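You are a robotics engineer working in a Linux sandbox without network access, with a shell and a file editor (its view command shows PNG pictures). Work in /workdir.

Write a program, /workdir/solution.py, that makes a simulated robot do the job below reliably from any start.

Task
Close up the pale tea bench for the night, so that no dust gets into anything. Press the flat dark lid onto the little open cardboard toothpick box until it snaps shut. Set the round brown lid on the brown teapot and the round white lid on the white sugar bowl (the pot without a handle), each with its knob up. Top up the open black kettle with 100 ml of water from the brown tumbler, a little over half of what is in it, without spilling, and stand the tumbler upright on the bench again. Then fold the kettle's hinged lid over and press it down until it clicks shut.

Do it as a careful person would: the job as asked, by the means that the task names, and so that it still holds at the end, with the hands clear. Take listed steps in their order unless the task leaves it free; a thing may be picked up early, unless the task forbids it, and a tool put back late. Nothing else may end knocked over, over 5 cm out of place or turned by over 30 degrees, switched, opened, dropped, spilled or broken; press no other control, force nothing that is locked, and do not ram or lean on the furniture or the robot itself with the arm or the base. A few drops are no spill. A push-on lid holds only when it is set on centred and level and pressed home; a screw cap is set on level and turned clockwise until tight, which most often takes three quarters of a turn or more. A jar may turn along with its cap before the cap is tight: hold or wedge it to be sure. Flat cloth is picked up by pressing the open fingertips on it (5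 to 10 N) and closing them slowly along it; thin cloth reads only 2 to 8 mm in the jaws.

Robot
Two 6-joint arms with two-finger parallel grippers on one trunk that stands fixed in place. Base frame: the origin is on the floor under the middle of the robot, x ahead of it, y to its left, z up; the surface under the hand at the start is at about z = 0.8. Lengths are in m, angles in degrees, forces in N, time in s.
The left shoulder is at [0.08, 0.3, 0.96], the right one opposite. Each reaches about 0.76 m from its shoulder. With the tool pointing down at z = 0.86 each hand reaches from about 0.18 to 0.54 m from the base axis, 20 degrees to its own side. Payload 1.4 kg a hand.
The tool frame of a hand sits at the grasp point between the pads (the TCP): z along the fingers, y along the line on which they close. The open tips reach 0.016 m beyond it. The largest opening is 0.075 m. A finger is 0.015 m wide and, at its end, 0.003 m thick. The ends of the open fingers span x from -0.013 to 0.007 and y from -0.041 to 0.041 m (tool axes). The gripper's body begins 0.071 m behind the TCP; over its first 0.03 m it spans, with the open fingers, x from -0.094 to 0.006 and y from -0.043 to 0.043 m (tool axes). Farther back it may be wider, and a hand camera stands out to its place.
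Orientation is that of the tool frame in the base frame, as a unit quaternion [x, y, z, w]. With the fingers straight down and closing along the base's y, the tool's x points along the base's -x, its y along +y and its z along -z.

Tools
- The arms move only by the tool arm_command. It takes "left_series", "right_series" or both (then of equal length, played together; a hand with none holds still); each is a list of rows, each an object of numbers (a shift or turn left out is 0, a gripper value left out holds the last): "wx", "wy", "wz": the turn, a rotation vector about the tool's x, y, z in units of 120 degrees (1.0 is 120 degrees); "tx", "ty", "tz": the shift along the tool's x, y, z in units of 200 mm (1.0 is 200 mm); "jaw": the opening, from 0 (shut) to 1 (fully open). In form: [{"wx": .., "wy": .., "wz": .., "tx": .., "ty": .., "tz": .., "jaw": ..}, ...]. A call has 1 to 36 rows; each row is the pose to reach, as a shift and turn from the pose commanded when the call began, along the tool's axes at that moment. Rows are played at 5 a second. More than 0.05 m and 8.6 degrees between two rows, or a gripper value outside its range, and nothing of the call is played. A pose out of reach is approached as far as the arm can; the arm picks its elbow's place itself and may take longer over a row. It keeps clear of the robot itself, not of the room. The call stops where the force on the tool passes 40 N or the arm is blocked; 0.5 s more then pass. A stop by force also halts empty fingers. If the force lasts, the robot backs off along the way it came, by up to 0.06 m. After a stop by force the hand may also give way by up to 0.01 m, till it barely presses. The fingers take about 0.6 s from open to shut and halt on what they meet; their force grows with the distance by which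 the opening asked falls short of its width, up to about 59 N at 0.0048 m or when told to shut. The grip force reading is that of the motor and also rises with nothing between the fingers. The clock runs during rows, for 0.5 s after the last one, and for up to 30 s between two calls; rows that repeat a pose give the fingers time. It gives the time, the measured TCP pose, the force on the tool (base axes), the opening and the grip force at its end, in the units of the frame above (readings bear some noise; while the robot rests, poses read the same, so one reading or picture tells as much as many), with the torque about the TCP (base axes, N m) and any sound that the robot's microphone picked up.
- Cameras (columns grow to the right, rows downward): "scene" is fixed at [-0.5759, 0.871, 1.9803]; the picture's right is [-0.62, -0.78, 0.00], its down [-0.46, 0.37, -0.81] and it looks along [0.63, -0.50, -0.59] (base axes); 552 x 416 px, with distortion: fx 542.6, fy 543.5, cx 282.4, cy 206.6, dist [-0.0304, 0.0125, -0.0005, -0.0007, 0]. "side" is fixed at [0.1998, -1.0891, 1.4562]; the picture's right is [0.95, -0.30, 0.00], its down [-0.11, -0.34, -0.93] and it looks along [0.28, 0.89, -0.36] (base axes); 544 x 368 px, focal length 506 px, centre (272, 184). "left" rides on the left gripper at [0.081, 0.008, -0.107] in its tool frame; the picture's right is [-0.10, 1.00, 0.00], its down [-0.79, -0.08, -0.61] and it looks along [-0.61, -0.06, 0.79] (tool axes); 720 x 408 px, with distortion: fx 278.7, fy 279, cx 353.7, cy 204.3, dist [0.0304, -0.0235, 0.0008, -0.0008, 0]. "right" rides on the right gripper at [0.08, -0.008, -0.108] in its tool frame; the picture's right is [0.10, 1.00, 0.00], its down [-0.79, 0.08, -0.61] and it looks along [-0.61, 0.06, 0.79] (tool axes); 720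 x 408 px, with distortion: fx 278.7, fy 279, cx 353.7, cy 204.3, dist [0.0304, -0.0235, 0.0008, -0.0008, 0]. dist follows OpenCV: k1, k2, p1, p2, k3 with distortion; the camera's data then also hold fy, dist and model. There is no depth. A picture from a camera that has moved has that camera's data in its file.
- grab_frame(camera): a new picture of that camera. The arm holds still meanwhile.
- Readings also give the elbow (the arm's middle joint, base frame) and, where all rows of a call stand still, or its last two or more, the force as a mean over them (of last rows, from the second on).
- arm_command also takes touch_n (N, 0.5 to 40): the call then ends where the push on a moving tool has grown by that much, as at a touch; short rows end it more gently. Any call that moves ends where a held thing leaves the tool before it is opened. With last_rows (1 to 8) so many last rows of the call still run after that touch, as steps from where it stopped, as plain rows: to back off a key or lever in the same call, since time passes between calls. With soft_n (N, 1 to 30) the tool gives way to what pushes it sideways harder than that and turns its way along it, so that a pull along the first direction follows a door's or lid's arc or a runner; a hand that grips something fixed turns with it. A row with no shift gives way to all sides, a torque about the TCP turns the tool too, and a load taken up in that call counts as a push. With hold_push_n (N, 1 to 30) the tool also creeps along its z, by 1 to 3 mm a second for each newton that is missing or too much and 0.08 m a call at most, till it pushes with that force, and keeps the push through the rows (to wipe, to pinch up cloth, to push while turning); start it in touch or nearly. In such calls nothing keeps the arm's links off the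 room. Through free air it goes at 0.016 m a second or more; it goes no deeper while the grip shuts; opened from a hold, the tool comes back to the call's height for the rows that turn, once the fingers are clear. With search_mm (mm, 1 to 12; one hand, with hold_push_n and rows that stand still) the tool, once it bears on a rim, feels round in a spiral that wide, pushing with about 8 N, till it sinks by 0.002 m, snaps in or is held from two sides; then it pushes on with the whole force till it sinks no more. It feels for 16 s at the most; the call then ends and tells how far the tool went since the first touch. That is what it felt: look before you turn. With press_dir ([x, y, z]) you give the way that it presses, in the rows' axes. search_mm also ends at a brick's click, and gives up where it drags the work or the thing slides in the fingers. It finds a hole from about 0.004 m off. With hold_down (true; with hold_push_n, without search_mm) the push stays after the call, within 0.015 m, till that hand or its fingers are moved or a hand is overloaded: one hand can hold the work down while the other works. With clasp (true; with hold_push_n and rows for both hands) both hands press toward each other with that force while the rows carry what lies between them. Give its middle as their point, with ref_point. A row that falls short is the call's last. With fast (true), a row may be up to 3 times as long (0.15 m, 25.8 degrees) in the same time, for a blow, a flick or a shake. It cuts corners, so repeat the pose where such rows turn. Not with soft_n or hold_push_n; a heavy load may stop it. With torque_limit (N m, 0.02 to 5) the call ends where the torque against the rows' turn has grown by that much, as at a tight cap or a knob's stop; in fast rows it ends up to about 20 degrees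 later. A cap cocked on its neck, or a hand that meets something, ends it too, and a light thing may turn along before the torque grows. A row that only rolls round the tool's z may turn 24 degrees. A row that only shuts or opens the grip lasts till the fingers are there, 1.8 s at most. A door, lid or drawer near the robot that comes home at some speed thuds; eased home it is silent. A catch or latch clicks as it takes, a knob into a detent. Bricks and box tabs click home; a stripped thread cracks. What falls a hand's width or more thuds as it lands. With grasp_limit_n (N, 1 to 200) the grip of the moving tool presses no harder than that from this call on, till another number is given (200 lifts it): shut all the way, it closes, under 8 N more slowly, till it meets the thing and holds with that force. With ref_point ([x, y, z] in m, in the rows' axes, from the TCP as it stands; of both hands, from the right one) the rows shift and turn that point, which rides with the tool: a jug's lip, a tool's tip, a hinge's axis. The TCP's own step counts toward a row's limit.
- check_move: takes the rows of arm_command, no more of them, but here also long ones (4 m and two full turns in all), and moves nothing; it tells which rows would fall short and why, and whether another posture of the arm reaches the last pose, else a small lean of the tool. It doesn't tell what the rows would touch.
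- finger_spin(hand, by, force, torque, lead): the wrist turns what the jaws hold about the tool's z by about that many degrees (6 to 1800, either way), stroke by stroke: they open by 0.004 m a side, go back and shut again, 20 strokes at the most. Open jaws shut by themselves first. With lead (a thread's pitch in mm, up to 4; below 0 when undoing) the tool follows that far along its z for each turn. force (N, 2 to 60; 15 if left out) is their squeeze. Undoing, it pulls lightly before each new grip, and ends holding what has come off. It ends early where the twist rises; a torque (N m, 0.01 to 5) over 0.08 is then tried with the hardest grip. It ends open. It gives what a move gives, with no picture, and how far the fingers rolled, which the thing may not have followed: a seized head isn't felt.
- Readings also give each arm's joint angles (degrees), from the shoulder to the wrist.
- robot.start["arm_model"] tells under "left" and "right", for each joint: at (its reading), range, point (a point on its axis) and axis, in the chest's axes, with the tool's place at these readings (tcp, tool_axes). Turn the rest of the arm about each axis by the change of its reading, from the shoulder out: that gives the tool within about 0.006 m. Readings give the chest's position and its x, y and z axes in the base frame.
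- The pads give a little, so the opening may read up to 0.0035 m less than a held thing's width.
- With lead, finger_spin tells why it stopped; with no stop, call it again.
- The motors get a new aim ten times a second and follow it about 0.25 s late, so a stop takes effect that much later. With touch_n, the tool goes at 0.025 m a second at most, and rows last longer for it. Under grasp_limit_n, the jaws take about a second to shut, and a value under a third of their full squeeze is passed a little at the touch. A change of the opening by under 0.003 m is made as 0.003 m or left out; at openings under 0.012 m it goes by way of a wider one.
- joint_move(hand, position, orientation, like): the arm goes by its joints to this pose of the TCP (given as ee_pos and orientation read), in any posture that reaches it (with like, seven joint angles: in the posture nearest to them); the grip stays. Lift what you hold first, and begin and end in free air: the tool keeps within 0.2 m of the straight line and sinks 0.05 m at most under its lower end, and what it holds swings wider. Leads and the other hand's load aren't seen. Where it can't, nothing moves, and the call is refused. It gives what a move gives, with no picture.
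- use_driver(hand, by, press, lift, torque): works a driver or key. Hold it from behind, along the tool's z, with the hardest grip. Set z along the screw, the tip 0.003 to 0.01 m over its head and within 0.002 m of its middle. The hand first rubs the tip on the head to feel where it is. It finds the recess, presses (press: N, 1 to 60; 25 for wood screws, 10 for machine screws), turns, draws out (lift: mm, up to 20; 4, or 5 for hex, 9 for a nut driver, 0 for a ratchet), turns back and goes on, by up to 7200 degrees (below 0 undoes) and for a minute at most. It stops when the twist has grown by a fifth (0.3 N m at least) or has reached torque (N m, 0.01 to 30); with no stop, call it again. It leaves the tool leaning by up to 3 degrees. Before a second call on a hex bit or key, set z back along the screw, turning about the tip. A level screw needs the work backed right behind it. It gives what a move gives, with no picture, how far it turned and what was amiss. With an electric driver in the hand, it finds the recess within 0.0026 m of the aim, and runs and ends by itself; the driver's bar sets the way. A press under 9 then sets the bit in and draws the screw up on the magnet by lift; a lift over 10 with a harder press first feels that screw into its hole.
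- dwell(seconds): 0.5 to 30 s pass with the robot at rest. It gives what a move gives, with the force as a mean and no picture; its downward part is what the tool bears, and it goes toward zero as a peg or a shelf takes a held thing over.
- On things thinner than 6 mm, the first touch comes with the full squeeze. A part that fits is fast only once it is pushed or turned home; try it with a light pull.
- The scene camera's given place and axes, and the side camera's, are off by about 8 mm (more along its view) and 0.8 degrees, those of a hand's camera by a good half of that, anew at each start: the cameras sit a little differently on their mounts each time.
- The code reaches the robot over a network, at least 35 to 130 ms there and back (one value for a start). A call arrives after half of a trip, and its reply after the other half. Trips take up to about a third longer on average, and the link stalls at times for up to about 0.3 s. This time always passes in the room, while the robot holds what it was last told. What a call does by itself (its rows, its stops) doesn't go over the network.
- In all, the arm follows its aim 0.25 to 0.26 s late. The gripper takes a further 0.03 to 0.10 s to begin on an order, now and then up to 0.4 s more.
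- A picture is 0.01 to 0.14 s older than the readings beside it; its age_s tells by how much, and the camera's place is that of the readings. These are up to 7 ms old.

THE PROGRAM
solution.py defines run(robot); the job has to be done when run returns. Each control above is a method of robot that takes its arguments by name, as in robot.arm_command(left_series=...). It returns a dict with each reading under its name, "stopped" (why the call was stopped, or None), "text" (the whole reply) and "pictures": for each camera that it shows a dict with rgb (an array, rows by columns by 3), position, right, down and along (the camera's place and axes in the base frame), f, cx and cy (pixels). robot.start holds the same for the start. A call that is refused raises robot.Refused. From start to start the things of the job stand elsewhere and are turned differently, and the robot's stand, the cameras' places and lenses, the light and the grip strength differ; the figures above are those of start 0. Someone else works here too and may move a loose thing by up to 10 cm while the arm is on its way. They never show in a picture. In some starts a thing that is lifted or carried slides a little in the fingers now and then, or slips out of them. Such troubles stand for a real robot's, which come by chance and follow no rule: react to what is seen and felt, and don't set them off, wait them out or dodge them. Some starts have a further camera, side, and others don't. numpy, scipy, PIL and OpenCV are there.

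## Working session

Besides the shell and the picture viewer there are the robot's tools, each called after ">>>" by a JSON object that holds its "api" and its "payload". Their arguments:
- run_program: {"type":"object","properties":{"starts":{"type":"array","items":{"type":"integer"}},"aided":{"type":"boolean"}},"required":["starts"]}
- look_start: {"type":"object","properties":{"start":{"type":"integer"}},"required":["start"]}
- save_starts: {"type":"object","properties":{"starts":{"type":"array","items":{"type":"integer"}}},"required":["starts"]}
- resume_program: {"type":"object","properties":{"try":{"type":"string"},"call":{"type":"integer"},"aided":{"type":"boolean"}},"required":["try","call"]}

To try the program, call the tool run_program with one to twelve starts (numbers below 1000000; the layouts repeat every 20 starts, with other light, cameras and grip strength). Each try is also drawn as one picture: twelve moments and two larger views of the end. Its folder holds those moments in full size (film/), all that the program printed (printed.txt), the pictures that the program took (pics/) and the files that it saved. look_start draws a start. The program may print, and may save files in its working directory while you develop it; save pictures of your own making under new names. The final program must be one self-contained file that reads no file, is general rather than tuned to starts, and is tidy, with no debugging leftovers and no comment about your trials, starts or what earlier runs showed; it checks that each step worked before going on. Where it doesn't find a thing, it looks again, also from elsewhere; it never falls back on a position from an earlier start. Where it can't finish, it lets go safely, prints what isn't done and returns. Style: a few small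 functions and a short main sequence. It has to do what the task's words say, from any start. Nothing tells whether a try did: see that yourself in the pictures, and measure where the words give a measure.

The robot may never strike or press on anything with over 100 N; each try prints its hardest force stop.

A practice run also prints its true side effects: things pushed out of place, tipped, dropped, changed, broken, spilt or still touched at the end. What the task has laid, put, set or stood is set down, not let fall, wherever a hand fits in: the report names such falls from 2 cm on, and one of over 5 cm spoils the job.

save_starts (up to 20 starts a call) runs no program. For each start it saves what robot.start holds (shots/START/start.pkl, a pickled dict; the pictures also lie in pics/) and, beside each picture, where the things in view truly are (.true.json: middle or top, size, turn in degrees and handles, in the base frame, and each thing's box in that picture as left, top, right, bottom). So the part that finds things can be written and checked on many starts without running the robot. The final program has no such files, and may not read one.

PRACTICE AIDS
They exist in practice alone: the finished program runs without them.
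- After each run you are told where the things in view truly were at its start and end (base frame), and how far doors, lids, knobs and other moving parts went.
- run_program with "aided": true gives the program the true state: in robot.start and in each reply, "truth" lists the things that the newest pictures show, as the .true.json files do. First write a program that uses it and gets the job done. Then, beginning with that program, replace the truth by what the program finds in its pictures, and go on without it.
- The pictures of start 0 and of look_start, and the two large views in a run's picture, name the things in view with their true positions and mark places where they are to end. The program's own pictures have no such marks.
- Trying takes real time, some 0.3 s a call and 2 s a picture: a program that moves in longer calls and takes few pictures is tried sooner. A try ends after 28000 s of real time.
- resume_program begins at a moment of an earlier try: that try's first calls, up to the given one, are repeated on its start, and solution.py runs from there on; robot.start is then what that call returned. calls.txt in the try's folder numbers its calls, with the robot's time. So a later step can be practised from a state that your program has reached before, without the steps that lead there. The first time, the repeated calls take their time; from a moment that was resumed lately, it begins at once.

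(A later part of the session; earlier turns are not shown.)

```bash
cd /workdir/src; cat a_geo.py b_view.py
```

```text
"""Close up the tea bench: shut the toothpick box, lid both pots, top up the kettle and shut it.

Things are found by fitting their outlines in the hand cameras' pictures. The same fits tell how
far each hand truly lies from its readings. Poses are 4 x 4 matrices in the base frame.
"""
from contextlib import suppress
from itertools import islice, product

import cv2
import numpy as np
from numpy.linalg import inv, norm
from scipy.linalg import block_diag
from scipy.spatial import ConvexHull
from scipy.spatial.transform import Rotation

BENCH = 0.8
JAW = 0.075
JOINTS = [0, 1, 3, 4, 5, 6]
GIVE = 1 / np.array([80, 80, 80, 25, 10, 10])  # radians that each joint yields per N m
FRICTION = np.radians([0.2, 0.6, 0.4, 0.3, 0.3, 0.25])  # how far each joint trails its command
LASH = np.radians(0.15)  # how far the first joint trails its motor
X, Y, Z = np.eye(3)


class Trouble(Exception):
    """A step can't go on as planned."""


# ---------------------------------------------------------------- geometry

def frame(p=(0, 0, 0), axes=np.eye(3)):
    pose = np.eye(4)
    pose[:3, :3], pose[:3, 3] = axes, p
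    return pose


def shift(x=0.0, y=0.0, z=0.0):
    return frame((x, y, z))


def spin(vector):
    return cv2.Rodrigues(np.array(vector, float))[0]


def turn(axis, degrees):
    return frame(axes=spin(axis * np.radians(degrees)))


def pointing(yaw, lean):
    """Tool axes with the fingers swung from straight down toward the heading yaw."""
    return turn(Z, yaw) @ turn(Y, 180 - lean)


def place(pose, points):
    return np.asarray(points) @ pose[:3, :3].T + pose[:3, 3]


def nudge(pose, step):
    return frame(pose[:3, 3] + step[:3], spin(step[3:]) @ pose[:3, :3])


def gap(a, b):
    """The shift and the rotation vector that nudge pose a onto pose b."""
    return np.r_[b[:3, 3] - a[:3, 3], cv2.Rodrigues(b[:3, :3] @ a[:3, :3].T)[0].ravel()]


def tilt(pose):
    return np.degrees(np.arccos(np.clip(pose[2, 2], -1, 1)))


def spread(mm, degrees):
    return np.diag(np.r_[np.ones(3) * mm / 1000, np.ones(3) * np.radians(degrees)] ** 2)


PLAY = spread(1.5, 0.4)  # what joint offsets don't explain of a hand's error
SEAT = spread(0.3, 0.3)  # how far a standing thing may differ from its model


def grid(*axes):
    return np.stack(np.meshgrid(*axes), -1).reshape(-1, len(axes))


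# ---------------------------------------------------------------- shapes: convex parts, given in mm

def lathe(*profile):
    a = np.linspace(0, 2 * np.pi, 40, endpoint=False)
    return np.vstack([np.c_[r * np.cos(a), r * np.sin(a), z + 0 * a] for r, z in profile]) / 1000


def block(x, y, z):
    return grid(x, y, z) / 1000


def tube(*knots):
    ball = lathe(*[(np.cos(a), np.sin(a)) for a in np.linspace(-1.57, 1.57, 5)])[::5]
    balls = [np.array([x, 0, z]) / 1000 + r * ball for x, z, r in knots]
    return [np.vstack(pair) for pair in zip(balls, balls[1:])]


def fingers(width):
    cuts = [[[front, inner, z], [front, outer, z], [back, inner / 2, z], [back, inner / 2 + 1, z]]
            for z, front, back, inner, outer in ((16, 5.9, -2.1, 0, 3.7), (-7.6, 5.9, -21.9, 0.2, 7.1),
                                                 (-37.4, 6.8, -45.1, 2.6, 18.3), (-56, 7.7, -66, 5, 25))]
    return [(np.array(a + b) / 1000 + Y * width / 2) * [1, side, 1]
            for side in (1, -1) for a, b in zip(cuts, cuts[1:])]


def palm(width):
    reach = width * 500 + 27
    return [block((9, -94), (-reach, reach), (-56, -68)), block((8, -94), (-50, 50), (-66, -95))]


def hand_balls(width):
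    """Balls (x, y, z, radius) that fill the gripper, its camera and the wrist."""
    half = width * 500
    sides = [(1, half + 2, 11, 5), (-4, half + 2, 0, 8), (-12, half + 3, -16, 14), (-18, half + 5, -38, 19),
             (-15, 27, -76, 25), (-45, 27, -76, 27), (-73, 27, -80, 25)]
    middle = [(83, 0, -111, 24), (35, 0, -135, 20), (-43, 0, -125, 42), (-43, 0, -175, 42), (-108, 0, -175, 45)]
    return np.vstack([sides, np.array(sides) * [1, -1, 1, 1], middle]) / 1000


def hinge(angle):
    return shift(0.062, 0, 0.215) @ turn(Y, angle)


OPEN = 82
FLAP = np.maximum(lathe((50, -6), (55.5, -2), (55.5, 1.5), (45, 4.5), (25, 7.5)), [-0.047, -1, -1]) - X * 0.059
KNOB = lathe((5.5, 17), (11.3, 20.3), (11.5, 23.5), (8, 26.5)) - X * 0.0746
SHAPES = {  # name: colour cue, roughness of the model in mm, degrees after which it looks the same (0: round), parts
    "sugar lid": ("white", 0.3, 0, [lathe((38.7, 7.7), (38.7, 9.7), (24, 15.4), (8, 19.5)), lathe((32.3, 0), (32.3, 7.7)),
                                    lathe((5.3, 19), (5.3, 28)), lathe((6, 26.5), (9.3, 30), (9.3, 33), (6, 35.9))]),
    "teapot lid": ("red", 0.8, 0, [lathe((34, 6.4), (34, 7.9), (22, 14.4), (6, 19.4)), lathe((27.5, 0), (27.5, 7)),
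                                   lathe((4.1, 19), (4.1, 25)), lathe((4, 24.4), (7.9, 27.4), (7.9, 29.4), (4.5, 32.4))]),
    "box lid": ("dark", 0.3, 180, [block((-31, 31), (-18.5, 18.5), (0, 8))]),
    "box": ("dark", 0.3, 180, [block((-30, 30), (-17.5, 17.5), (0, 20))]),
    "sugar bowl": ("white", 1.6, 0, [lathe((28.4, 0), (35.8, 11), (42.3, 24), (43.8, 34), (42.8, 42), (40, 51), (37.8, 58)),
                                     lathe((39.1, 60.5), (39.1, 64.4), (37.6, 65.9))]),
    "teapot": ("red", 2.0, 0, [lathe((34.3, 0), (42, 13), (51.4, 30), (55.5, 46), (53.6, 62), (48.9, 78), (37.5, 90)),
                               lathe((34.5, 90), (34.5, 93.5))]),
    "tumbler": ("smoke", 1.6, 0, [lathe((26.3, 0), (28.1, 3), (29.9, 45), (31.7, 87), (33.5, 128.5), (33, 130))]),
    "kettle": ("dark", 2.0, 360, [lathe((78.5, 22), (69.5, 115), (58.5, 211.5)), lathe((87.8, 0), (89.6, 15.3), (87.5, 23.5))]
               + tube((60, 195, 11.3), (105, 195.5, 11.3), (121, 176, 11.3), (127, 85, 11.3), (112, 59, 11.3), (71, 56, 11.3))
               + tube((-50, 178, 17), (-75, 208, 5.3)) + [place(hinge(OPEN), FLAP)]),
}
DETAILS = {  # what is still seen of a thing from close by
    "box": ("dark", 0.3, 180, [block((-29.8, 29.8), (-17.3, 17.3), [20])]),
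    "sugar bowl": ("dark", 0.3, 0, [lathe((35, 65.5))]),
    "teapot": ("dark", 0.3, 0, [lathe((31, 93.5))]),
    "kettle": ("dark", 1.0, 360, [place(hinge(OPEN), KNOB)]),
}
DROP = block(np.linspace(-900, 900, 61), np.linspace(-1175, -275, 31), [0])  # beyond the bench's front edge, in the kettle's frame
CLUTTER = {  # the teapot's handle and spout; the kettle's switch, and the towel, warmer and tray that stand beside it
    "teapot": [lathe((102, 0), (102, 88))],
    "kettle": [block((25, 68), (-108, -55), (25, 52)), block((-290, -160), (-235, -85), (0, 20)),
               block((-760, -360), (-80, 250), (0, 380)), block((550, 970), (-240, 300), (0, 60))]}


# ---------------------------------------------------------------- pictures

class View:
    """An undistorted picture, its colour cues and the pose of its camera."""

    def __init__(self, picture):
        self.f, self.centre = picture["f"], np.array([picture["cx"], picture["cy"]])
        ideal = np.array([[self.f, 0, picture["cx"]], [0, self.f, picture["cy"]], [0, 0, 1]])
        lens = ideal.copy()
        lens[1, 1] = picture.get("fy", self.f)
        rows, columns = picture["rgb"].shape[:2]
        u, v = cv2.initUndistortRectifyMap(lens, np.array(picture.get("dist", [0] * 5), float), None, ideal,
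                                           (columns, rows), cv2.CV_32FC1)
        self.rgb = cv2.remap(cv2.GaussianBlur(picture["rgb"].astype(np.float32), (0, 0), 0.6), u, v, cv2.INTER_LINEAR)
        self.free = ((u > 3) & (u < columns - 4) & (v > 3) & (v < rows - 4)).astype(np.float32)
        axes = np.array([picture["right"], picture["down"], picture["along"]]).T
        self.pose = frame(picture["position"], Rotation.from_matrix(axes).as_matrix())
        self.grey = self.rgb[..., 1].copy()
        self.cues, self.dim = {"dark": -self.grey}, 0.08 * np.percentile(self.grey, 90)

    def bench_colour(self):
        spots = grid(np.linspace(0.35, 0.7, 40), np.linspace(-0.4, 0.45, 80), [BENCH])
        pixels = self.project(spots)
        colours = self.read(self.rgb, pixels[self.read(self.free, pixels) > 0.99]) + 1
        colours = colours[colours[:, 1] > np.percentile(colours[:, 1], 40)]
        unclipped = colours[:, 0] < max(250, np.percentile(colours[:, 0], 10) + 0.1)
        return np.median(colours[unclipped] / colours[unclipped, 1:2], 0)

    def set_cues(self, bench):
        """Cues that are nought on the bench, in light and shadow alike."""
        self.cues["red"] = (2.5 * (self.rgb[..., 0] / bench[0] - self.grey)).astype(np.float32)
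        self.cues["white"] = (2.5 * (self.rgb[..., 2] / bench[2] - self.grey)).astype(np.float32)
        self.cues["smoke"], self.cues["pink"] = self.cues["red"] - self.grey, self.cues["red"] + self.cues["white"]
        self.cues["water"] = self.cues["white"] / 2 - self.cues["red"]

    def local(self, points):
        return (points - self.pose[:3, 3]) @ self.pose[:3, :3]

    def project(self, points):
        c = self.local(points)
        return np.where(c[..., 2:] > 0.01, self.f * c[..., :2] / np.maximum(c[..., 2:], 0.01) + self.centre, -999)

    def read(self, image, pixels):
        if not pixels.size:
            return np.zeros(pixels.shape[:-1] + image.shape[2:])
        table = pixels.reshape(len(pixels), -1, 2).astype(np.float32)
        return cv2.remap(image, table, None, cv2.INTER_LINEAR).reshape(pixels.shape[:-1] + image.shape[2:])

    def hull(self, points):
        points = points[self.local(points)[:, 2] > 0.01]
        pixels = self.project(points)
        corners = cv2.convexHull(pixels.astype(np.float32), returnPoints=False).ravel() if len(points) > 2 else []
        return points[corners], pixels[corners]

    def paint(self, parts, grow):
        mask = np.zeros(self.grey.shape, np.uint8)
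        for _, pixels in map(self.hull, parts):
            if len(pixels):
                cv2.fillPoly(mask, [pixels.round().astype(np.int32)], 1)
        return cv2.dilate(mask, np.ones((2 * grow + 1,) * 2, np.uint8))

    def outline(self, parts, count=120):
        """Points on the silhouette, as dense as count round the first part, and its normals in the picture."""
        hulls = [(points, pixels, np.roll(pixels, -1, 0) - pixels) for points, pixels in map(self.hull, parts) if len(points) > 2]
        if not hulls:
            return np.zeros((0, 3)), np.zeros((0, 2))
        pitch = max(1.5, norm(hulls[0][2], axis=1).sum() / count)
        outward = [sides[:, ::-1] * [1, -1] / (norm(sides, axis=1)[:, None] + 1e-9) for _, _, sides in hulls]
        spots, normals = [], []
        for k, (points, pixels, sides) in enumerate(hulls):
            way = np.r_[0, np.cumsum(norm(sides, axis=1))]
            i, share = np.divmod(np.interp(np.arange(pitch / 2, way[-1], pitch), way, np.arange(len(way))), 1)
            i = i.astype(int) % len(points)
            j = (i + 1) % len(points)
            beside = pixels[i] + sides[i] * share[:, None] + 1.5 * outward[k][i]
            keep = np.ones(len(i), bool)
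            for other in set(range(len(hulls))) - {k}:
                keep &= ((hulls[other][1] * outward[other]).sum(1) - beside @ outward[other].T).min(1) < 0
            depth = self.local(points)[:, 2]
            share = share * depth[i] / (share * depth[i] + (1 - share) * depth[j])
            spots.append((points[i] + (points[j] - points[i]) * share[:, None])[keep])
            normals.append(outward[k][i][keep])
        return np.vstack(spots), np.vstack(normals)

    def share(self, parts, mask):
        """How much of the parts' outline lies within the mask."""
        pixels = self.project(self.outline(parts)[0])
        return self.read(mask, pixels).sum() / (1 + len(pixels))

    def contrast(self, pixels, normals, cue, width):
        """How well each of several placings of an outline parts the cue from its surroundings."""
        inner, outer = pixels - width * normals, pixels + width * normals
        step = self.read(self.cues[cue], inner) - self.read(self.cues[cue], outer)
        light = self.read(self.grey, inner) + self.read(self.grey, outer) + 2 * self.dim
        return ((np.clip(step / light / 0.2, -0.5, 1) - 0.3) * self.read(self.free, pixels)).sum(-1)

    def edges(self, pixels, normals, cue, reach):
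        """The offset along each normal to the clearest edge within reach, and its strength."""
        offsets = np.arange(-reach - 1.5, reach + 1.6, 0.5)
        lines = pixels[:, None] + normals[:, None] * offsets[:, None]
        along = (normals[:, ::-1] * [1, -1])[:, None]
        values = sum(self.read(self.cues[cue], lines + k * along) for k in (-1, 0, 1)) / 3
        grey = self.read(self.grey, lines)
        steps = values[:, :-4] - values[:, 4:]
        left, middle, right, offsets = steps[:, :-2], steps[:, 1:-1], steps[:, 2:], offsets[3:-3]
        strength = middle / ((grey[:, 1:-5] + grey[:, 5:-1]) / 2 + self.dim) * ((middle >= left) & (middle > right))
        best = np.arange(len(pixels)), (strength * (1 - 0.4 * (offsets / reach) ** 2)).argmax(1)
        peak = 0.25 * (left - right)[best] / np.minimum((left - 2 * middle + right)[best], -1e-6)
        return offsets[best[1]] + np.clip(peak, -0.5, 0.5), strength[best]

    def slopes(self, points, normals, pivot):
        """Pixels that each outline point moves outward for a nudge about the pivot."""
        c = self.local(points)
        push = np.c_[normals, -(normals * c[:, :2]).sum(1) / c[:, 2]] * self.f / c[:, 2:] @ self.pose[:3, :3].T
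        return np.c_[push, np.cross(points - pivot, push)]


class Fit:
    """The pose near a guess at which the parts' outline lies on the picture's edges. Blur may swell or
    shrink the outline by some part of a pixel."""

    def __init__(self, view, parts, cue, rough, guess, prior, start=np.zeros(6), reaches=(6, 5, 4, 3, 3, 3), swell=0.6):
        self.step, self.cov, self.pose = start, prior, guess
        self.quality = self.shown = self.strain = self.contrast = 0.0
        known = block_diag(inv(prior), swell ** -2)
        for reach in reaches:
            pose = nudge(guess, self.step)
            points, normals = view.outline([place(pose, part) for part in parts])
            free = view.read(view.free, view.project(points)) > 0.99
            if free.sum() < 12:
                self.quality = self.shown = 0.0
                return
            points, normals = points[free], normals[free]
            offsets, strength = view.edges(view.project(points), normals, cue, reach)
            slopes, found = np.c_[view.slopes(points, normals, pose[:3, 3]), np.ones(len(points))], strength > 0.1
            slack = np.hypot(0.7, rough / 1000 * norm(slopes[:, :3], axis=1))
            wanted, miss = offsets + slopes[:, :6] @ self.step, offsets
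            for _ in range(4):
                weighed = slopes.T * found / (1 + (miss / (0.3 * reach)) ** 2) / (2 * slack) ** 2
                cov = inv(known + weighed @ slopes)
                best = cov @ weighed @ wanted
                miss = wanted - slopes @ best
            self.step, self.cov = best[:6], cov[:6, :6]
            self.quality, self.shown, self.contrast = np.mean(found / (1 + (miss / slack) ** 4)), free.mean(), np.median(strength)
        self.pose = nudge(guess, self.step)
        self.strain = np.sqrt(self.step @ inv(prior) @ self.step)

    def good(self, quality, shown):
        return self.quality > quality and self.shown > shown and self.strain < 4


def camera_mount(view, tool, width):
    """How clearly the fingertips show, and where in the tool frame their outline puts the camera."""
    view.pose = inv(tool) @ view.pose
    parts = fingers(width)
    view.free = view.free * (1 - view.paint(palm(width) + [part for part in parts if part[:, 2].max() < -0.03], 0))
    points, normals = view.outline(parts)
    steps = grid(*[np.linspace(-0.012, 0.012, 17)] * 2, [-0.005, 0, 0.005]) @ view.pose[:3, :3].T
    best = steps[view.contrast(view.project(points + steps[:, None]), normals, "dark", 3).argmax()]
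    prior = spread(4, 0.3)
    centred = [part - view.pose[:3, 3] for part in parts]
    fit = Fit(view, centred, "dark", 0.2, frame(view.pose[:3, 3]), prior, np.r_[best, 0, 0, 0], (8, 6, 4, 3, 2, 2), 0.01)
    return fit.quality, frame(view.pose[:3, 3]) @ inv(fit.pose) @ view.pose
```

```bash
cd /workdir/src; cat c_scene.py d_arm.py
```

```text
# ---------------------------------------------------------------- what is known of the bench

class Thing:
    def __init__(self, scene, name, slot, shapes=SHAPES):
        self.scene, self.name, self.slot = scene, name, slot
        self.cue, self.rough, self.period, parts = shapes[name]
        self.detail = Thing(scene, name, slot, DETAILS) if shapes is SHAPES and name in DETAILS else None
        self.reshape(parts)
        self.stands = self.sure = False
        self.loose = True
        self.wanted = 0.86 if self.rough < 1 else 0.7  # the share of its outline that must show to find it,
        self.kept = 0.55 if name == "sugar lid" else 0.62  # and to keep it in sight
        self.faintest = 0.46 if self.period == 180 else 0  # the box and its lid are darker than any shade

    @property
    def pose(self):
        x, y, yaw = self.scene.state[self.slot]
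        return frame((x, y, BENCH), spin(Z * yaw))

    def put(self, pose):
        """Notes that the thing has been left at about this place."""
        self.scene.state[self.slot[:2]] = pose[:2, 3]
        self.scene.cov[self.slot[:2], self.slot[:2]] += 0.004 ** 2

    def reshape(self, parts):
        self.parts = parts
        self.walls = [np.unique(ConvexHull(part, qhull_options="QJ").equations.round(5), axis=0) for part in parts + CLUTTER.get(self.name, [])]

    def distance(self, points):
        points = place(inv(self.pose), points)
        return np.min([(points @ walls[:, :3].T + walls[:, 3]).max(1) for walls in self.walls], 0)

    def solids(self):
        pose = self.pose
        return [place(pose, part) for part in self.parts]

    def fit(self, view, guess, prior, **options):
        return Fit(view, self.parts, self.cue, self.rough, guess, prior, **options)

    def placings(self, view, parts, spots, yaws, width, count):
        """The most promising (x, y, yaw) among these spots and turns."""
        spots = spots[view.read(view.free, view.project(spots + Z * parts[0][:, 2].mean())) > 0]
        cells = np.unique(np.round((spots - spots[:1]) / 0.08), axis=0, return_inverse=True)[1].ravel()
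        ranked = []
        for cell in set(cells):
            group = spots[cells == cell]
            middle, tries = group.mean(0), []
            pixels = max(2, width * view.f / view.local(middle)[2])
            for yaw in yaws:
                points, normals = view.outline([place(frame(middle, spin(Z * yaw)), part) for part in parts], count)
                if len(points):
                    scores = view.contrast(view.project(points + (group - middle)[:, None]), normals, self.cue, pixels)
                    tries.append((scores.max(), *group[scores.argmax(), :2], yaw))
            ranked += sorted(tries)[-1:]
        return [np.array(entry[1:]) for entry in sorted(ranked, reverse=True)[:5] if entry[0] > 0.1 * count]

    def guesses(self, view):
        """Likely (x, y, yaw) on the bench: first by the body, then by handle and spout."""
        pitch = np.ptp(self.parts[0][:, 1]) / 7
        spots = grid(np.arange(0.2, 0.8, pitch), np.arange(-0.5, 0.5, pitch), [BENCH])
        if self.period < 360:
            return self.placings(view, self.parts, spots, np.radians(np.arange(0, self.period or 1, 15)), pitch * 0.8, 24)
        rough = self.placings(view, self.parts[:2], spots, [0], pitch * 0.8, 24)
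        steps = np.linspace(-pitch, pitch, 11)
        yaws = np.radians(np.arange(0, 360, 7.5))
        return [guess for x, y, _ in rough[:2]
                for guess in self.placings(view, self.parts, grid(x + steps, y + steps, [BENCH]), yaws, 0.004, 60)[:1]]


class Scene:
    """A Kalman filter over the errors of both arms' readings and the places of the things."""

    def __init__(self):
        self.state = np.zeros(30 + 3 * len(SHAPES))
        self.cov = np.diag(np.r_[np.tile(np.r_[np.radians([1, 1.5, 1.5, 3, 3, 3]) ** 2, [0.003 ** 2] * 3, np.diag(PLAY)], 2),
                                 np.ones(3 * len(SHAPES))])
        self.things = {name: Thing(self, name, np.arange(3) + 30 + 3 * i) for i, name in enumerate(SHAPES)}
        self.arms, self.heard, self.lid_angle, self.full = [], "", OPEN, None

    def swing_lid(self, angle):
        kettle, self.lid_angle = self.things["kettle"], angle
        kettle.reshape(kettle.parts[:-1] + [place(hinge(angle), FLAP)])
        kettle.detail.reshape([place(hinge(angle), KNOB)])

    def standing(self, but=()):
        return [thing for thing in self.things.values() if thing.stands and thing not in but]

    def fade(self, slot, kept, variance):
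        """Forgets part of what is known of these states."""
        self.cov[slot] *= kept
        self.cov[:, slot] *= kept
        self.cov[slot, slot] += (1 - kept ** 2) * variance

    def link(self, arm, thing, position):
        """How the pose of a thing, as the arm's camera sees it, depends on the state."""
        lever = np.eye(6)
        lever[:3, 3:] = np.cross(np.eye(3), position - arm.pose[:3, 3]).T
        matrix = np.zeros((6, len(self.state)))
        matrix[:, thing.slot] = np.eye(6)[:, [0, 1, 5]]
        matrix[:, arm.slot] = -lever @ arm.drift(arm.q)
        return matrix

    def learn(self, link, fit):
        prior = link @ self.cov @ link.T + SEAT
        gain = self.cov @ link.T @ inv(prior)
        self.state += gain @ fit.step
        self.cov -= gain @ (prior - fit.cov) @ gain.T

    def aim(self, view, arm, pose, *things):
        """Blinds the view from this pose of the hand to all but these things."""
        view.pose, names = pose @ arm.mount, [thing.name for thing in things]
        hidden = [part for other in self.standing() if other.sure and other.name not in names for part in other.solids()]
        hidden += [place(other.pose, part) for other in self.arms if other is not arm
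                   for part in fingers(other.width) + palm(other.width)]
        view.free = view.clear * (1 - view.paint(hidden, 3))

    def track(self, view, arm, thing):
        """Looks for a thing where it should be; doubts that place if it shows clearly and is empty."""
        self.aim(view, arm, arm.pose, thing)
        link = self.link(arm, thing, thing.pose[:3, 3])
        prior = link @ self.cov @ link.T + SEAT
        steps = np.linspace(-1, 1, 17) * max(0.012, 2.5 * np.sqrt(prior[0, 0] + prior[1, 1]))
        here = self.state[thing.slot]
        guesses = thing.placings(view, thing.parts, grid(here[0] + steps, here[1] + steps, [BENCH]), here[2:], 0.003, 40)
        fit = max((thing.fit(view, thing.pose, prior, start=np.r_[guess[:2] - here[:2], 0, 0, 0, 0]) for guess in [here] + guesses[:1]),
                  key=lambda fit: fit.quality - 0.04 * fit.strain)
        if fit.good(thing.kept, 0.4):
            self.learn(link, fit)
            thing.sure = True
            return True
        thing.sure &= not (fit.shown > 0.7 and (fit.quality < thing.kept - 0.14 or fit.strain > 4))
        return False

    def taken(self, spot, thing):
        """Tells whether the kettle or the clutter around it leaves no room for the thing at this spot."""
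        kettle = self.things["kettle"]
        return kettle.stands and thing is not kettle and kettle.distance([(*spot[:2], BENCH + 0.005)])[0] < 0

    def search(self, view, arm, thing):
        """Looks for a thing all over the bench. The box and its lid look alike: a place goes to the one that fits it better."""
        twins = [other for other in self.things.values() if other is not thing and other.loose and other.period == thing.period == 180]
        self.aim(view, arm, arm.pose, thing, *twins)
        loose = np.array([0.03, 0.03, 0.3 if thing.period else 1e-3]) ** 2
        tries = []
        for guess in filter(lambda guess: not self.taken(guess, thing), thing.guesses(view)):
            pose = frame((*guess[:2], BENCH), spin(Z * guess[2]))
            link = self.link(arm, thing, pose[:3, 3])
            prior = link[:, arm.slot] @ self.cov[np.ix_(arm.slot, arm.slot)] @ link[:, arm.slot].T + SEAT
            prior[[0, 1, 5], [0, 1, 5]] += loose
            fits = (shape.fit(view, pose, prior, reaches=(10, 8, 6, 5, 4, 3, 3, 3)) for shape in [thing] + twins)
            fit = next(fits)
            plain = fit.good(thing.wanted, 0.55 if thing.period == 360 else 0.7) and fit.contrast > thing.faintest
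            if plain and all(fit.quality > rival.quality + 0.04 for rival in fits):
                tries.append((fit.quality, guess, link, fit))
        if tries:
            _, self.state[thing.slot], link, fit = max(tries, key=lambda entry: entry[0])
            self.fade(thing.slot, 0, loose)
            self.learn(link, fit)
            thing.sure = thing.stands = True
            for twin in twins:
                if norm(gap(twin.pose, thing.pose)[:3]) < 0.03:
                    twin.sure = twin.stands = False
        return bool(tries)

    def look(self, arm, target=None):
        """Takes a picture, and learns from all that it shows. Tells whether the target was seen."""
        view, seen = arm.picture(), False
        for thing in self.standing([target]):
            self.track(view, arm, thing)
        if target:
            self.cov[target.slot, target.slot] += np.array([0.002, 0.002, 0.03 * bool(target.period)]) ** 2
            seen = any([self.track(view, arm, shape) for shape in (target, target.detail) if shape])
            target.sure |= seen
        for thing in self.things.values():
            if thing.stands and self.taken(thing.pose[:3, 3], thing):
                thing.sure = thing.stands = False
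            if thing.loose and (not thing.sure or thing is target and not seen):
                seen |= self.search(view, arm, thing) and thing is target
        return seen


# ---------------------------------------------------------------- the arms

DETOURS = [(0.04, 0), (0.08, 0.03), (0.04, 0.08), (0.12, 0), (0.12, 0.08), (0.08, 0.15), (0.16, 0.15), (0.1, 0.25)]  # up, back


class Arm:
    """One arm. Its poses are true ones: the readings, put right by what the scene has learnt."""

    def __init__(self, robot, scene, side):
        self.robot, self.scene, self.side = robot, scene, side
        self.slot = np.arange(15) + 15 * len(scene.arms)
        scene.arms.append(self)
        model, chest = robot.start["arm_model"][side], robot.start["chest position"]
        self.zero, self.limits = np.radians(model["at"])[JOINTS], np.radians(model["range"])[JOINTS]
        self.pivots, self.axes = np.array(model["point"])[JOINTS] + chest, np.array(model["axis"])[JOINTS]
        self.axes /= norm(self.axes, axis=1)[:, None]
        self.tool = frame(np.add(model["tcp"], chest), Rotation.from_matrix(np.array(model["tool_axes"]).T).as_matrix())
        self.zero_slopes = self.chain(self.zero)[1] * np.c_[[1, 1, 1, 0, 0, 0]]
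        self.q, self.thing, self.held, self.bench_colour = self.zero, None, None, None
        self.shut, self.lash, self.sense = False, 0.0, np.zeros(6)
        self.read(robot.start)
        self.command = self.reading
        self.clarity, self.mount = camera_mount(View(robot.start["pictures"][side]), self.reading, self.width)

    def chain(self, q):
        """The tool's pose as read at these joint angles, its Jacobian and the joints' places."""
        link, pivots, axes = np.eye(4), [], []
        for pivot, axis, angle in zip(self.pivots, self.axes, q - self.zero):
            pivots.append(link[:3, :3] @ pivot + link[:3, 3])
            axes.append(link[:3, :3] @ axis)
            swing = spin(axis * angle)
            link = link @ frame(pivot - swing @ pivot, swing)
        pose = link @ self.tool
        return pose, np.c_[np.cross(axes, pose[:3, 3] - pivots), axes].T, np.array(pivots)

    def drift(self, q):
        """How the tool's error follows from joint offsets, a fixed shift and the play at this posture."""
        return np.c_[self.chain(q)[1] - self.zero_slopes, np.eye(6)[:, :3], np.eye(6)]

    def true(self, q):
        return nudge(self.chain(q + self.lash * np.eye(6)[0])[0], self.drift(q) @ self.scene.state[self.slot])

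    @property
    def pose(self):
        return self.true(self.q)

    @property
    def slack(self):
        """How far the command lies above the tool."""
        return self.command[2, 3] - self.reading[2, 3]

    @property
    def load(self):
        return [place(self.held, part) for part in self.thing.parts] if self.thing else []

    def solve(self, goal, q=None, model=None):
        """Joint angles that bring the tool to the goal, or None."""
        q, weights = self.q if q is None else q, np.array([1, 1, 1, 0.3, 0.3, 0.3])
        for _ in range(30):
            miss = gap((model or self.true)(q), goal) * weights
            if norm(miss) < 3e-5:
                return q
            slopes = self.chain(q)[1] * weights[:, None]
            step = np.linalg.solve(slopes.T @ slopes + 1e-4 * np.eye(6), slopes.T @ miss)
            q = np.clip(q + step / max(1, np.abs(step).max() / 0.5), *(self.limits + [0.03, -0.03]).T)
        return None

    def posture(self, goal):
        return self.solve(goal, self.solve(self.around(self.heading(goal[:3, 3]), 0.35, BENCH + 0.1, 20), self.zero))

    def heading(self, point):
        return np.degrees(np.arctan2(*(point[:2] - self.pivots[0, :2])[::-1]))

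    def read(self, reply):
        value = lambda name: np.array(reply[f"{self.side}_{name}"], float)
        self.reading = frame(value("ee_pos"), Rotation.from_quat(value("orientation")).as_matrix())
        self.width, self.force = float(value("grip_width")), value("ft_force")
        q = np.radians(value("joint angles"))[JOINTS]
        finer = self.solve(self.reading, q, lambda q: self.chain(q)[0])
        kept = np.exp(-norm(q - self.q) / 0.8)
        self.scene.state[self.slot[9:]] *= kept
        self.scene.fade(self.slot[9:], kept, np.diag(PLAY))
        q = q if finer is None else finer
        self.q, self.lash = q, np.clip(self.lash + self.q[0] - q[0], -LASH, LASH)
        return reply

    def send(self, moves, jaw=None, **options):
        """Sends rows, given as poses relative to the last command."""
        rows = []
        for move in moves:
            step = gap(np.eye(4), move) / np.repeat([0.2, np.radians(120)], 3)
            rows.append(dict(zip(("tx", "ty", "tz", "wx", "wy", "wz"), map(float, step))))
            if jaw is not None:
                rows[-1]["jaw"] = float(np.clip(jaw / JAW, 0, 1))
        try:
            reply = self.read(self.robot.arm_command(**{self.side + "_series": rows}, **options))
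        except self.robot.Refused as refusal:
            raise Trouble(f"a move was refused: {refusal}")
        self.command = self.command @ moves[-1]
        self.scene.heard += "".join(line for line in reply["text"].splitlines() if line.startswith("heard"))
        if reply["stopped"]:
            self.command, self.sense = self.reading, np.zeros(6)
            raise Trouble(f"the {self.side} arm was stopped: {reply['stopped']}")

    def play(self, path):
        """Goes through joint postures, counted from where the tool is read to be. A joint that turns
        back is driven on by as much as its friction holds it."""
        for first in range(0, len(path), 36):
            postures, before, moves = np.array([self.q, *path[first:first + 36]]), self.sense, []
            for q, step in zip(postures[1:], np.diff(postures, axis=0)):
                self.sense = np.clip(self.sense + step / (0.3 * FRICTION), -1, 1)
                moves.append(inv(self.reading) @ self.chain(q + FRICTION * (self.sense - before))[0])
            self.send(moves)

    def bear(self, force):
        """Tenses the joints so that the tool, if it can't move, exerts this much more force."""
        step = GIVE * (force @ self.chain(self.q)[1][:3])
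        self.play([self.q + step * share for share in (0.3, 0.7, 1)])

    def relax(self):
        """Takes the command back to where the tool is, so that it presses on nothing."""
        step, self.sense = gap(np.eye(4), inv(self.command) @ self.reading), np.zeros(6)
        self.send([nudge(np.eye(4), step * share) for share in (0.25, 0.5, 0.75, 1)])

    def timed(self, postures, pace):
        """Rows along a chain of postures that start and end gently; pace 1 is 0.15 m a second at most."""
        fine = np.vstack([np.linspace(a, b, 8, endpoint=False) for a, b in zip(postures, postures[1:])] + [postures[-1]])
        poses = [self.chain(q)[0] for q in fine]
        steps = [gap(a, b) for a, b in zip(poses, poses[1:])]
        way = np.cumsum([0] + [max(norm(s[:3]) / 0.03, norm(s[3:]) / 0.11, 1e-6) for s in steps])
        share = np.linspace(0, 1, int(1.5 * way[-1] / pace) + 2)[1:]
        return np.array([np.interp(share ** 2 * (3 - 2 * share) * way[-1], way, joint) for joint in fine.T]).T

    def follow(self, poses, pace=1.0, rest=0):
        postures = [self.q]
        for pose in poses:
            postures.append(self.solve(pose, postures[-1]))
            if postures[-1] is None:
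                raise Trouble(f"a pose is out of the {self.side} arm's reach")
        self.play([*self.timed(postures, pace), *postures[-1:] * rest])

    def line(self, goal, pace=1.0, rest=0):
        start = self.pose
        step = gap(start, goal)
        shares = np.linspace(0, 1, int(norm(step * [1, 1, 1, 0.2, 0.2, 0.2]) / 0.015) + 2)[1:]
        self.follow([nudge(start, step * share) for share in shares], pace, rest)

    def settle(self, goal, mm, height_mm=None, degrees=0.8, tries=10):
        """Works the soft joints onto the goal; tells whether they got there."""
        for left in range(tries, -1, -1):
            miss = gap(self.pose, goal)
            if norm(miss[:2]) < mm / 1000 and abs(miss[2]) < (height_mm or mm) / 1000 and norm(miss[3:]) < np.radians(degrees):
                return True
            if left:
                self.line(goal, rest=2)
        return False

    def set_jaws(self, width, **options):
        self.shut = width == 0
        self.send([np.eye(4)] * 4, width, **options)

    def balls(self, q, width):
        """Centres and radii of balls that fill the arm and its load, and which of them may come down to the bench."""
        pose, pivots = self.true(q), self.chain(q)[2]
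        hand = np.vstack([hand_balls(width)] + [np.c_[part, np.zeros(len(part))][::len(part) // 60 + 1] for part in self.load])
        links = np.vstack([np.linspace(pivots[2], pivots[3], 5), (pivots[1] + pivots[2]) / 2])
        radii = np.r_[hand[:, 3], [0.045] * len(links)]
        return np.r_[place(pose, hand[:, :3]), links], radii, radii < 0.02

    def clearance(self, postures, but=(), width=None, landing=False):
        """The least room that the arm and its load leave to the bench, the things and the other arm."""
        centres, radii, low = map(np.concatenate, zip(*[self.balls(q, width or self.width) for q in postures]))
        other = next(arm for arm in self.scene.arms if arm is not self)
        other_centres, other_radii, _ = other.balls(other.q, other.width)
        rooms = [thing.distance(centres) for thing in self.scene.standing(but)]
        rooms.append((norm(centres[:, None] - other_centres, axis=2) - other_radii).min(1))
        rooms.append(centres[:, 2] - BENCH + landing * low)
        return (np.min(rooms, 0) - radii).min()

    def go(self, goal, pace=1.0):
        """Goes to the goal by the shortest way that keeps clear of all that is known."""
        end = self.posture(goal)
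        if end is None:
            raise Trouble(f"a pose is out of the {self.side} arm's reach")
        ways = [[self.q, end]]
        for swing, (up, back) in product((0, 0.35), DETOURS):
            stops = []
            for q in (self.q, (self.q + end) / 2, end):
                pose = self.true(q)
                heading = turn(Z, self.heading(pose[:3, 3]))
                stops.append(self.solve(nudge(pose, place(heading, [(-back, 0, up), (0, -swing, 0)]).ravel()), q))
            ways += [[self.q, *via, end] for via in (stops[1:2], stops[::2]) if all(q is not None for q in via)]
        wanted = min(0.035, self.clearance([self.q, end]) - 0.002)
        rooms = []
        for way in ways:
            rooms.append(self.clearance(self.timed(way, 1.0)))
            if rooms[-1] >= wanted:
                break
        if max(rooms) < min(wanted, 0.008):
            raise Trouble(f"the {self.side} arm finds no clear way")
        self.play(self.timed(ways[int(np.argmax(rooms))], pace))

    def snapshot(self, steady=True):
        """A view from the hand's camera. A steady one is taken again if the arm was still creeping."""
        for _ in range(3):
            before, picture = self.reading, self.robot.grab_frame(camera=self.side)["pictures"][self.side]
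            if steady:
                self.read(self.robot.dwell(seconds=0.5))
            if norm(gap(before, self.reading)[:3]) < 0.0007:
                break
        return View(picture)

    def calibrate(self):
        """Finds where the camera sits, against ever new backgrounds until the fingertips show clearly."""
        self.line(shift(-0.02, 0, 0.04) @ self.pose)
        for heading in (0, 15, -15, 30, -30):
            self.line(self.around(heading, 0.2, BENCH + 0.22, 15))
            fresh = camera_mount(self.snapshot(), self.reading, self.width)
            self.clarity, self.mount = max(fresh, (self.clarity, self.mount), key=lambda entry: entry[0])
            if self.clarity > 0.74:
                break
        self.line(self.home)

    def picture(self, steady=True):
        """A view that is blind to the hand and its load."""
        view = self.snapshot(steady)
        view.pose = self.mount
        view.free = view.clear = view.free * (1 - view.paint(fingers(self.width) + palm(self.width), 4))
        view.unladen = view.free
        view.free = view.clear = view.free * (1 - view.paint(self.load, 5))
        view.pose = self.pose @ self.mount
        if self.bench_colour is None:
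            self.bench_colour = view.bench_colour()
        view.set_cues(self.bench_colour)
        return view

    def around(self, heading, radius, height, lean):
        """A pose at this heading and distance from the arm's foot."""
        return shift(*self.pivots[0, :2], height) @ turn(Z, heading) @ shift(radius) @ pointing(0, lean)

    @property
    def home(self):
        return self.around(0, 0.2, BENCH + 0.22, 15)

    def park(self):
        if norm(gap(self.pose, self.home)[:3]) > 0.03:
            self.go(self.home)
```

```bash
cd /workdir/src; cat e_job.py
```

```text
# ---------------------------------------------------------------- finding, picking up and setting down

VIEWPOINTS = [(40, 0.24, 0.24, 20), (25, 0.27, 0.32, 25), (22, 0.28, 0.26, 52), (5, 0.22, 0.22, 15), (55, 0.27, 0.2, 10),
              (-10, 0.25, 0.25, 15), (45, 0.3, 0.3, 45), (20, 0.28, 0.2, 0), (5, 0.32, 0.3, 45)]


def rise(pose, height):
    return shift(z=height) @ pose


def survey(scene, wanted, least=0):
    """Looks over the bench with both hands, from ever new viewpoints, until the wanted things are found."""
    for count, (heading, radius, height, lean) in enumerate(VIEWPOINTS):
        if count >= least and all(thing.sure for thing in wanted):
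            break
        for arm in scene.arms:
            with suppress(Trouble):
                arm.go(arm.around(-heading * np.sign(arm.pivots[0, 1]), radius, BENCH + height, lean))
                scene.look(arm)
                if heading > 30:
                    arm.park()
    for arm in scene.arms:
        arm.park()
    missing = [thing.name for thing in wanted if not thing.sure]
    if missing:
        raise Trouble("can't find the " + " or the ".join(missing))


def strain(arm, poses, but=(), width=None, least=0.002):
    """How awkward it is for the arm to go through these poses; infinite if it can't."""
    postures = []
    for pose in poses:
        postures.append(arm.solve(pose, postures[-1]) if postures else arm.posture(pose))
        if postures[-1] is None:
            return np.inf
    postures = np.array(postures)
    room = arm.clearance(postures, but, width, landing=True)
    margin = np.degrees(np.minimum(postures - arm.limits[:, 0], arm.limits[:, 1] - postures).min(0))
    cramp = (np.maximum(0, 1 - margin / [20, 20, 52, 10, 30, 15]) ** 2) @ [6, 6, 30, 6, 6, 6]
    twist = norm((postures[0] - arm.limits.mean(1))[4:] * [1, 0.5]) ** 2
    return cramp + twist + 8 * max(0, 1 - room / 0.025) ** 2 if room > least else np.inf


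def cheapest(plans):
    return min(plans, key=lambda plan: plan[0])


def best_plan(plans):
    cost, plan = cheapest(plans)
    if cost == np.inf:
        raise Trouble("no way is within reach and clear of the other things")
    return plan


def confirm(arm, thing, leeway=0.015):
    """Looks at a thing; tells whether it is still where it was thought to be."""
    before = thing.pose
    return arm.scene.look(arm, thing) and norm(gap(before, thing.pose) * [1, 1, 1, 0.05, 0.05, 0.05]) < leeway


def grasp(arm, thing, grip, width, squeeze, backs):
    """Closes the fingers at a pose in the thing's frame, and looks again from these distances on the way."""
    arm.set_jaws(min(JAW, width + 0.024))
    start = thing.pose @ grip @ shift(z=-backs[0])
    arm.go(start)
    for back, leeway in zip(backs, (0.015, 0.006)):
        arm.settle(thing.pose @ grip @ shift(z=-back), 3, tries=3)
        if not confirm(arm, thing, leeway):
            arm.line(start)
            raise Trouble(f"the {thing.name} isn't where it was")
    close_on(arm, thing, grip, width, squeeze)


def close_on(arm, thing, grip, width, squeeze):
    arm.line(thing.pose @ grip, 0.5, rest=1)
    arm.settle(thing.pose @ grip, 1.2, 2)
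    arm.set_jaws(0, grasp_limit_n=squeeze)
    if abs(arm.width - width) > 0.004:
        let_go(arm)
        raise Trouble(f"the fingers missed the {thing.name}")


def lift(arm, thing, weight):
    """Takes up what the fingers have closed on."""
    pose = arm.pose
    arm.thing, arm.held = thing, inv(pose) @ thing.pose
    thing.stands = thing.loose = False
    arm.bear(Z * weight)
    arm.line(rise(pose, 0.03), 0.5)


def backdrop(view, arm, pose):
    """Blinds the view to the floor and the things that lie behind the held one; returns how much of its outline is left."""
    view.pose = pose @ arm.mount
    behind = [part for thing in arm.scene.standing() for part in thing.solids()] + [place(arm.scene.things["kettle"].pose, DROP)]
    view.free = view.unladen * (1 - view.paint(behind, 3))
    view.pose = arm.mount
    return view.share(arm.load, view.free) / (0.01 + view.share(arm.load, view.unladen))


def check_grip(arm):
    if arm.width < 0.006:
        raise Trouble(f"the {arm.thing.name} has slipped out")


def check_hold(arm):
    """Sees how the held thing sits in the fingers now; tells whether the picture has made that clear.
    The thing is taken to have slid, or even turned, only if that fits the picture much better."""
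    check_grip(arm)
    view, thing = arm.picture(), arm.thing
    bare = backdrop(view, arm, arm.pose)
    fits = [(0, Fit(view, arm.load, thing.cue, thing.rough, np.eye(4), spread(0.7, 0.7), reaches=(4, 3, 3)))]
    for doubt, degrees, pitches in ((0.06, 1, [0]), (0.2, 8, [0, -0.2, 0.2])) if bare > 0.6 else ():
        prior = np.diag(np.r_[0.004, 0.001, 0.004, np.radians([1.5, degrees, 1.5])] ** 2)
        fits += [(doubt, Fit(view, arm.load, thing.cue, thing.rough, np.eye(4), prior, np.r_[x, 0, z, 0, pitch, 0], (10, 8, 6, 4, 3, 3)))
                 for x, z, pitch in grid([0, -0.006, 0.006], [0, -0.006, 0.006], pitches)]
    fit = max(fits, key=lambda entry: entry[1].quality - entry[0] - 0.02 * entry[1].strain)[1]
    clear = bare > 0.45 and fit.good(0.7 if thing.period else 0.54, 0.2)
    if clear:
        arm.held = fit.pose @ arm.held
    return clear


def inspect(arm):
    """Holds the load up before bare bench to see how it sits."""
    view = arm.picture()
    poses = [arm.around(heading, radius, BENCH + height, lean)
             for heading, radius, height, lean in grid(np.arange(-45, 46, 15), [0.22, 0.3], [0.07, 0.14, 0.2], [0, -15, 15])]
    poses.sort(key=lambda pose: norm(gap(arm.pose, pose)[:3]) - 3 * backdrop(view, arm, pose))
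    for pose in islice((pose for pose in poses if strain(arm, [pose]) < 4), 0, 9, 3):
        arm.go(pose)
        if check_hold(arm):
            return
    raise Trouble(f"can't see how the {arm.thing.name} sits in the fingers")


def lower(arm, pose):
    """Sets the held thing gently down on a pose from above; returns how far above it has come to rest.
    It never steps back up, since the joints' friction throws the hand about at each reversal."""
    goal = pose @ inv(arm.held)
    above = lambda: arm.pose[2, 3] - goal[2, 3]
    for height in (0.036, 0.027, 0.02, 0.015):
        arm.line(rise(goal, min(height, above())), 0.6, rest=1)
    firm = min(arm.slack, 0) - 0.008
    for _ in range(10):
        aside = above() > 0.0035 and norm(gap(arm.pose, goal)[:2]) > 0.0015
        if above() < -0.003 or arm.slack < firm and not aside:
            break
        arm.line(rise(goal, above() - (0 if aside else 0.005)), 0.4)
    return above()


def let_go(arm, back=0.06):
    arm.relax()
    arm.set_jaws(min(JAW, max(arm.width, 0.02) + 0.02))
    arm.thing = None
    arm.line(arm.pose @ shift(z=-back), 0.6)


def put_back(arm):
    """Stands the held thing where it came from, or on the nearest free spot."""
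    thing = arm.thing
    spots = sorted(grid(*[np.linspace(-0.08, 0.08, 9)] * 2), key=norm)
    poses = (shift(*spot) @ thing.pose for spot in spots)
    fixed = [arm.scene.things["kettle"]]
    pose = next((pose for k, pose in enumerate(poses) if strain(arm, [pose @ inv(arm.held)], [] if k else fixed) < np.inf), thing.pose)
    arm.go(rise(pose @ inv(arm.held), 0.05), 0.6)
    check_hold(arm)
    lower(arm, pose)
    thing.put(pose)
    thing.stands = thing.loose = True
    let_go(arm, 0.08)
    arm.scene.look(arm, thing)


def press(arm, sound, newtons):
    """Presses straight down, harder and harder, until the sound is heard."""
    for _ in range(0, newtons, 3):
        if sound not in arm.scene.heard:
            arm.bear(-3 * Z)
    arm.relax()
    return sound in arm.scene.heard


# ---------------------------------------------------------------- the loose lids

def lid_grips(lid):
    """Ways to hold a lid, as (penalty, the tool's pose in the lid's frame, width)."""
    if lid.period:
        return [((lean / 20) ** 2 + 20 * width,
                 shift(z=0.002 + 0.004 * np.sin(np.radians(lean))) @ pointing(yaw, lean) @ shift(-0.001, 0, -0.016), width)
                for yaw, width in ((0, 0.037), (90, 0.062)) for lean in (15, 28, 40)]
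    knob = lid.parts[-1]
    widest = knob[knob[:, 0] == knob[:, 0].max()].mean(0)
    return [((lean / 30) ** 2, shift(z=widest[2]) @ pointing(0, lean) @ shift(z=-0.008), 2 * widest[0] - 0.001)
            for lean in (0, 15, 30, 40, 46, 51, 55)]


def hovering(tool, base, spot=(0.04, 0, 0.1)):
    """The pose near the seating one in which the base's mouth lies at this spot in the tool frame."""
    return tool @ frame(place(inv(tool) @ base.pose, Z * base.parts[-1][:, 2].max()) - spot)


def outlooks(arm, tool, base):
    """Poses near the seating one from which the camera sees both the base and the held lid, the best first."""
    def hidden(pose):
        arm.scene.aim(view, arm, pose, base)
        shown = view.share(base.solids(), view.free) / 2 + view.share(base.detail.solids(), view.free)
        return 4 * norm(gap(tool, pose)[:3]) - shown - min(0.8, backdrop(view, arm, pose))

    view = arm.picture()
    poses = [hovering(tool, base, spot) for spot in grid([0.02, 0.03, 0.04, 0.05], np.linspace(-0.09, 0.09, 7), [0.095])]
    return sorted((pose for pose in poses if strain(arm, [pose], least=0.01) < np.inf), key=hidden) + [hovering(tool, base)]


def seatings(arm, lid, base, height, grip, width, least=0.002):
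    """The turns in which a lid so held can go on its base, as (cost, its pose in the base's frame)."""
    seats = [shift(z=height) @ turn(Z, angle) for angle in range(0, 360, lid.period or 15)]
    tools = [base.pose @ seat @ grip for seat in seats]
    return [(strain(arm, [tool, hovering(tool, base)], [lid, base], width + 0.015, least), seat) for tool, seat in zip(tools, seats)]


def plan_lid(scene, lid, base, height):
    plans = []
    for arm in scene.arms:
        for penalty, grip, width in lid_grips(lid):
            grips = [turn(Z, angle) @ grip for angle in range(0, 360, lid.period or 15)]
            cost, grip = cheapest((strain(arm, [lid.pose @ grip, lid.pose @ grip @ shift(z=-0.06)], [lid],
                                          min(JAW, width + 0.024)), grip) for grip in grips)
            if cost < np.inf:
                cost += penalty + cheapest(seatings(arm, lid, base, height, grip, width))[0]
            plans.append((cost, (arm, grip, width)))
    return best_plan(plans)


def fetch_lid(scene, lid, base, height, squeeze):
    arm, grip, width = plan_lid(scene, lid, base, height)
    grasp(arm, lid, grip, width, squeeze, (0.06, 0.022))
    lift(arm, lid, 0.5)
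    return arm


def bring_over(arm, base, height):
    """Carries the held lid to just over its base, wherever that is by now; returns the pose it is to have."""
    planned, checked, tried = base.pose, False, []
    for _ in range(6):
        least = 0.002 if norm(gap(planned, base.pose)[:3]) < 0.015 else 0.012
        seat = best_plan(seatings(arm, arm.thing, base, height, inv(arm.held), arm.width, least))
        goals, before = outlooks(arm, base.pose @ seat @ inv(arm.held), base), base.pose
        goal = min(goals, key=lambda goal: sum(norm(gap(goal, other)[:3]) < 0.04 for other in tried))
        arm.go(goal)
        arm.settle(goal, 3, tries=3)
        if not confirm(arm, base):
            if norm(gap(before, base.pose)) < 0.01:
                tried.append(goal)
                base.sure &= len(tried) < 2
                survey(arm.scene, [base])
            checked = False
        elif check_hold(arm) or checked:
            return base.pose @ seat
        else:
            inspect(arm)
            checked = True
    raise Trouble(f"can't get a clear look at the {base.name}")


def cover(base, lid, height):
    base.reshape(base.parts + [part + Z * height for part in lid.parts])


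def hooking(corner, depth, out, slant):
    """The lid's pose in its seat's frame, slanting down by so many mm along its length and width toward
    one corner, which lies so many mm below the box's rim and outside its two walls."""
    low = np.r_[corner * [0.031, 0.0185], 0]
    lean = spin(np.array([-corner[1] * slant[1] / 37, corner[0] * slant[0] / 62, 0]))
    return frame(low + np.r_[corner * out, 7 - depth] / 1000, lean) @ frame(-low)


HOOK = [(-20, (26, 20), (7, 9)), (-12, (18, 15), (7, 9)), (-6, (12, 11), (7, 9)), (-1.5, (7, 7.5), (7, 9)), (2.5, (1.5, 4.5), (7, 9)),
        (4, (-3.5, 2), (7, 9)), (4, (-5.5, -2.5), (2, 6)), (5.5, (-7.5, -5), (0, 0))]


def hook_on(arm, box, seat):
    """Lays the held lid on the box with one corner first. The walls beside it catch the box and draw it into line."""
    way = lambda corner: [seat @ hooking(corner, *stop) @ inv(arm.held) for stop in HOOK]
    for tool in best_plan((strain(arm, way(corner)[1::2], [box]), way(corner)) for corner in grid([-1, 1], [-1, 1])):
        arm.line(tool, 0.3, rest=1)
    box.put(arm.pose @ arm.held)
    return (arm.pose @ arm.held)[2, 3] - seat[2, 3]


def shut_box(scene, lid, box):
    """The lid is pressed only once it has dropped over the box's rim. If it doesn't snap, it is laid on anew;
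    but a box that is wedged in it and rises with it is pressed again."""
    arm = fetch_lid(scene, lid, box, 0.013, 25)
    for attempt in range(6):
        dropped = hook_on(arm, box, bring_over(arm, box, 0.013)) < 0.004 + 0.0005 * attempt
        laid = arm.pose
        for newtons in (18, 24, 30):
            if dropped and press(arm, "snap", newtons):
                let_go(arm)
                return cover(box, lid, 0.013)
            arm.line(rise(laid, 0.02), 0.3)
            if not dropped or scene.track(arm.picture(), arm, box):
                break
            arm.line(laid, 0.3)
    raise Trouble("the box's lid doesn't snap on")


def set_lid(scene, lid, pot):
    height = {"teapot": 0.087, "sugar bowl": 0.058}[pot.name]
    arm = fetch_lid(scene, lid, pot, height, 30)
    for attempt in range(4):
        pose = bring_over(arm, pot, height)
        if -0.005 < lower(arm, pose) < 0.002 + 0.0005 * attempt:
            let_go(arm)
            cover(pot, lid, height)
            return scene.look(arm)
        arm.line(rise(arm.pose, 0.03))
    raise Trouble(f"the lid doesn't sit on the {pot.name}")
```

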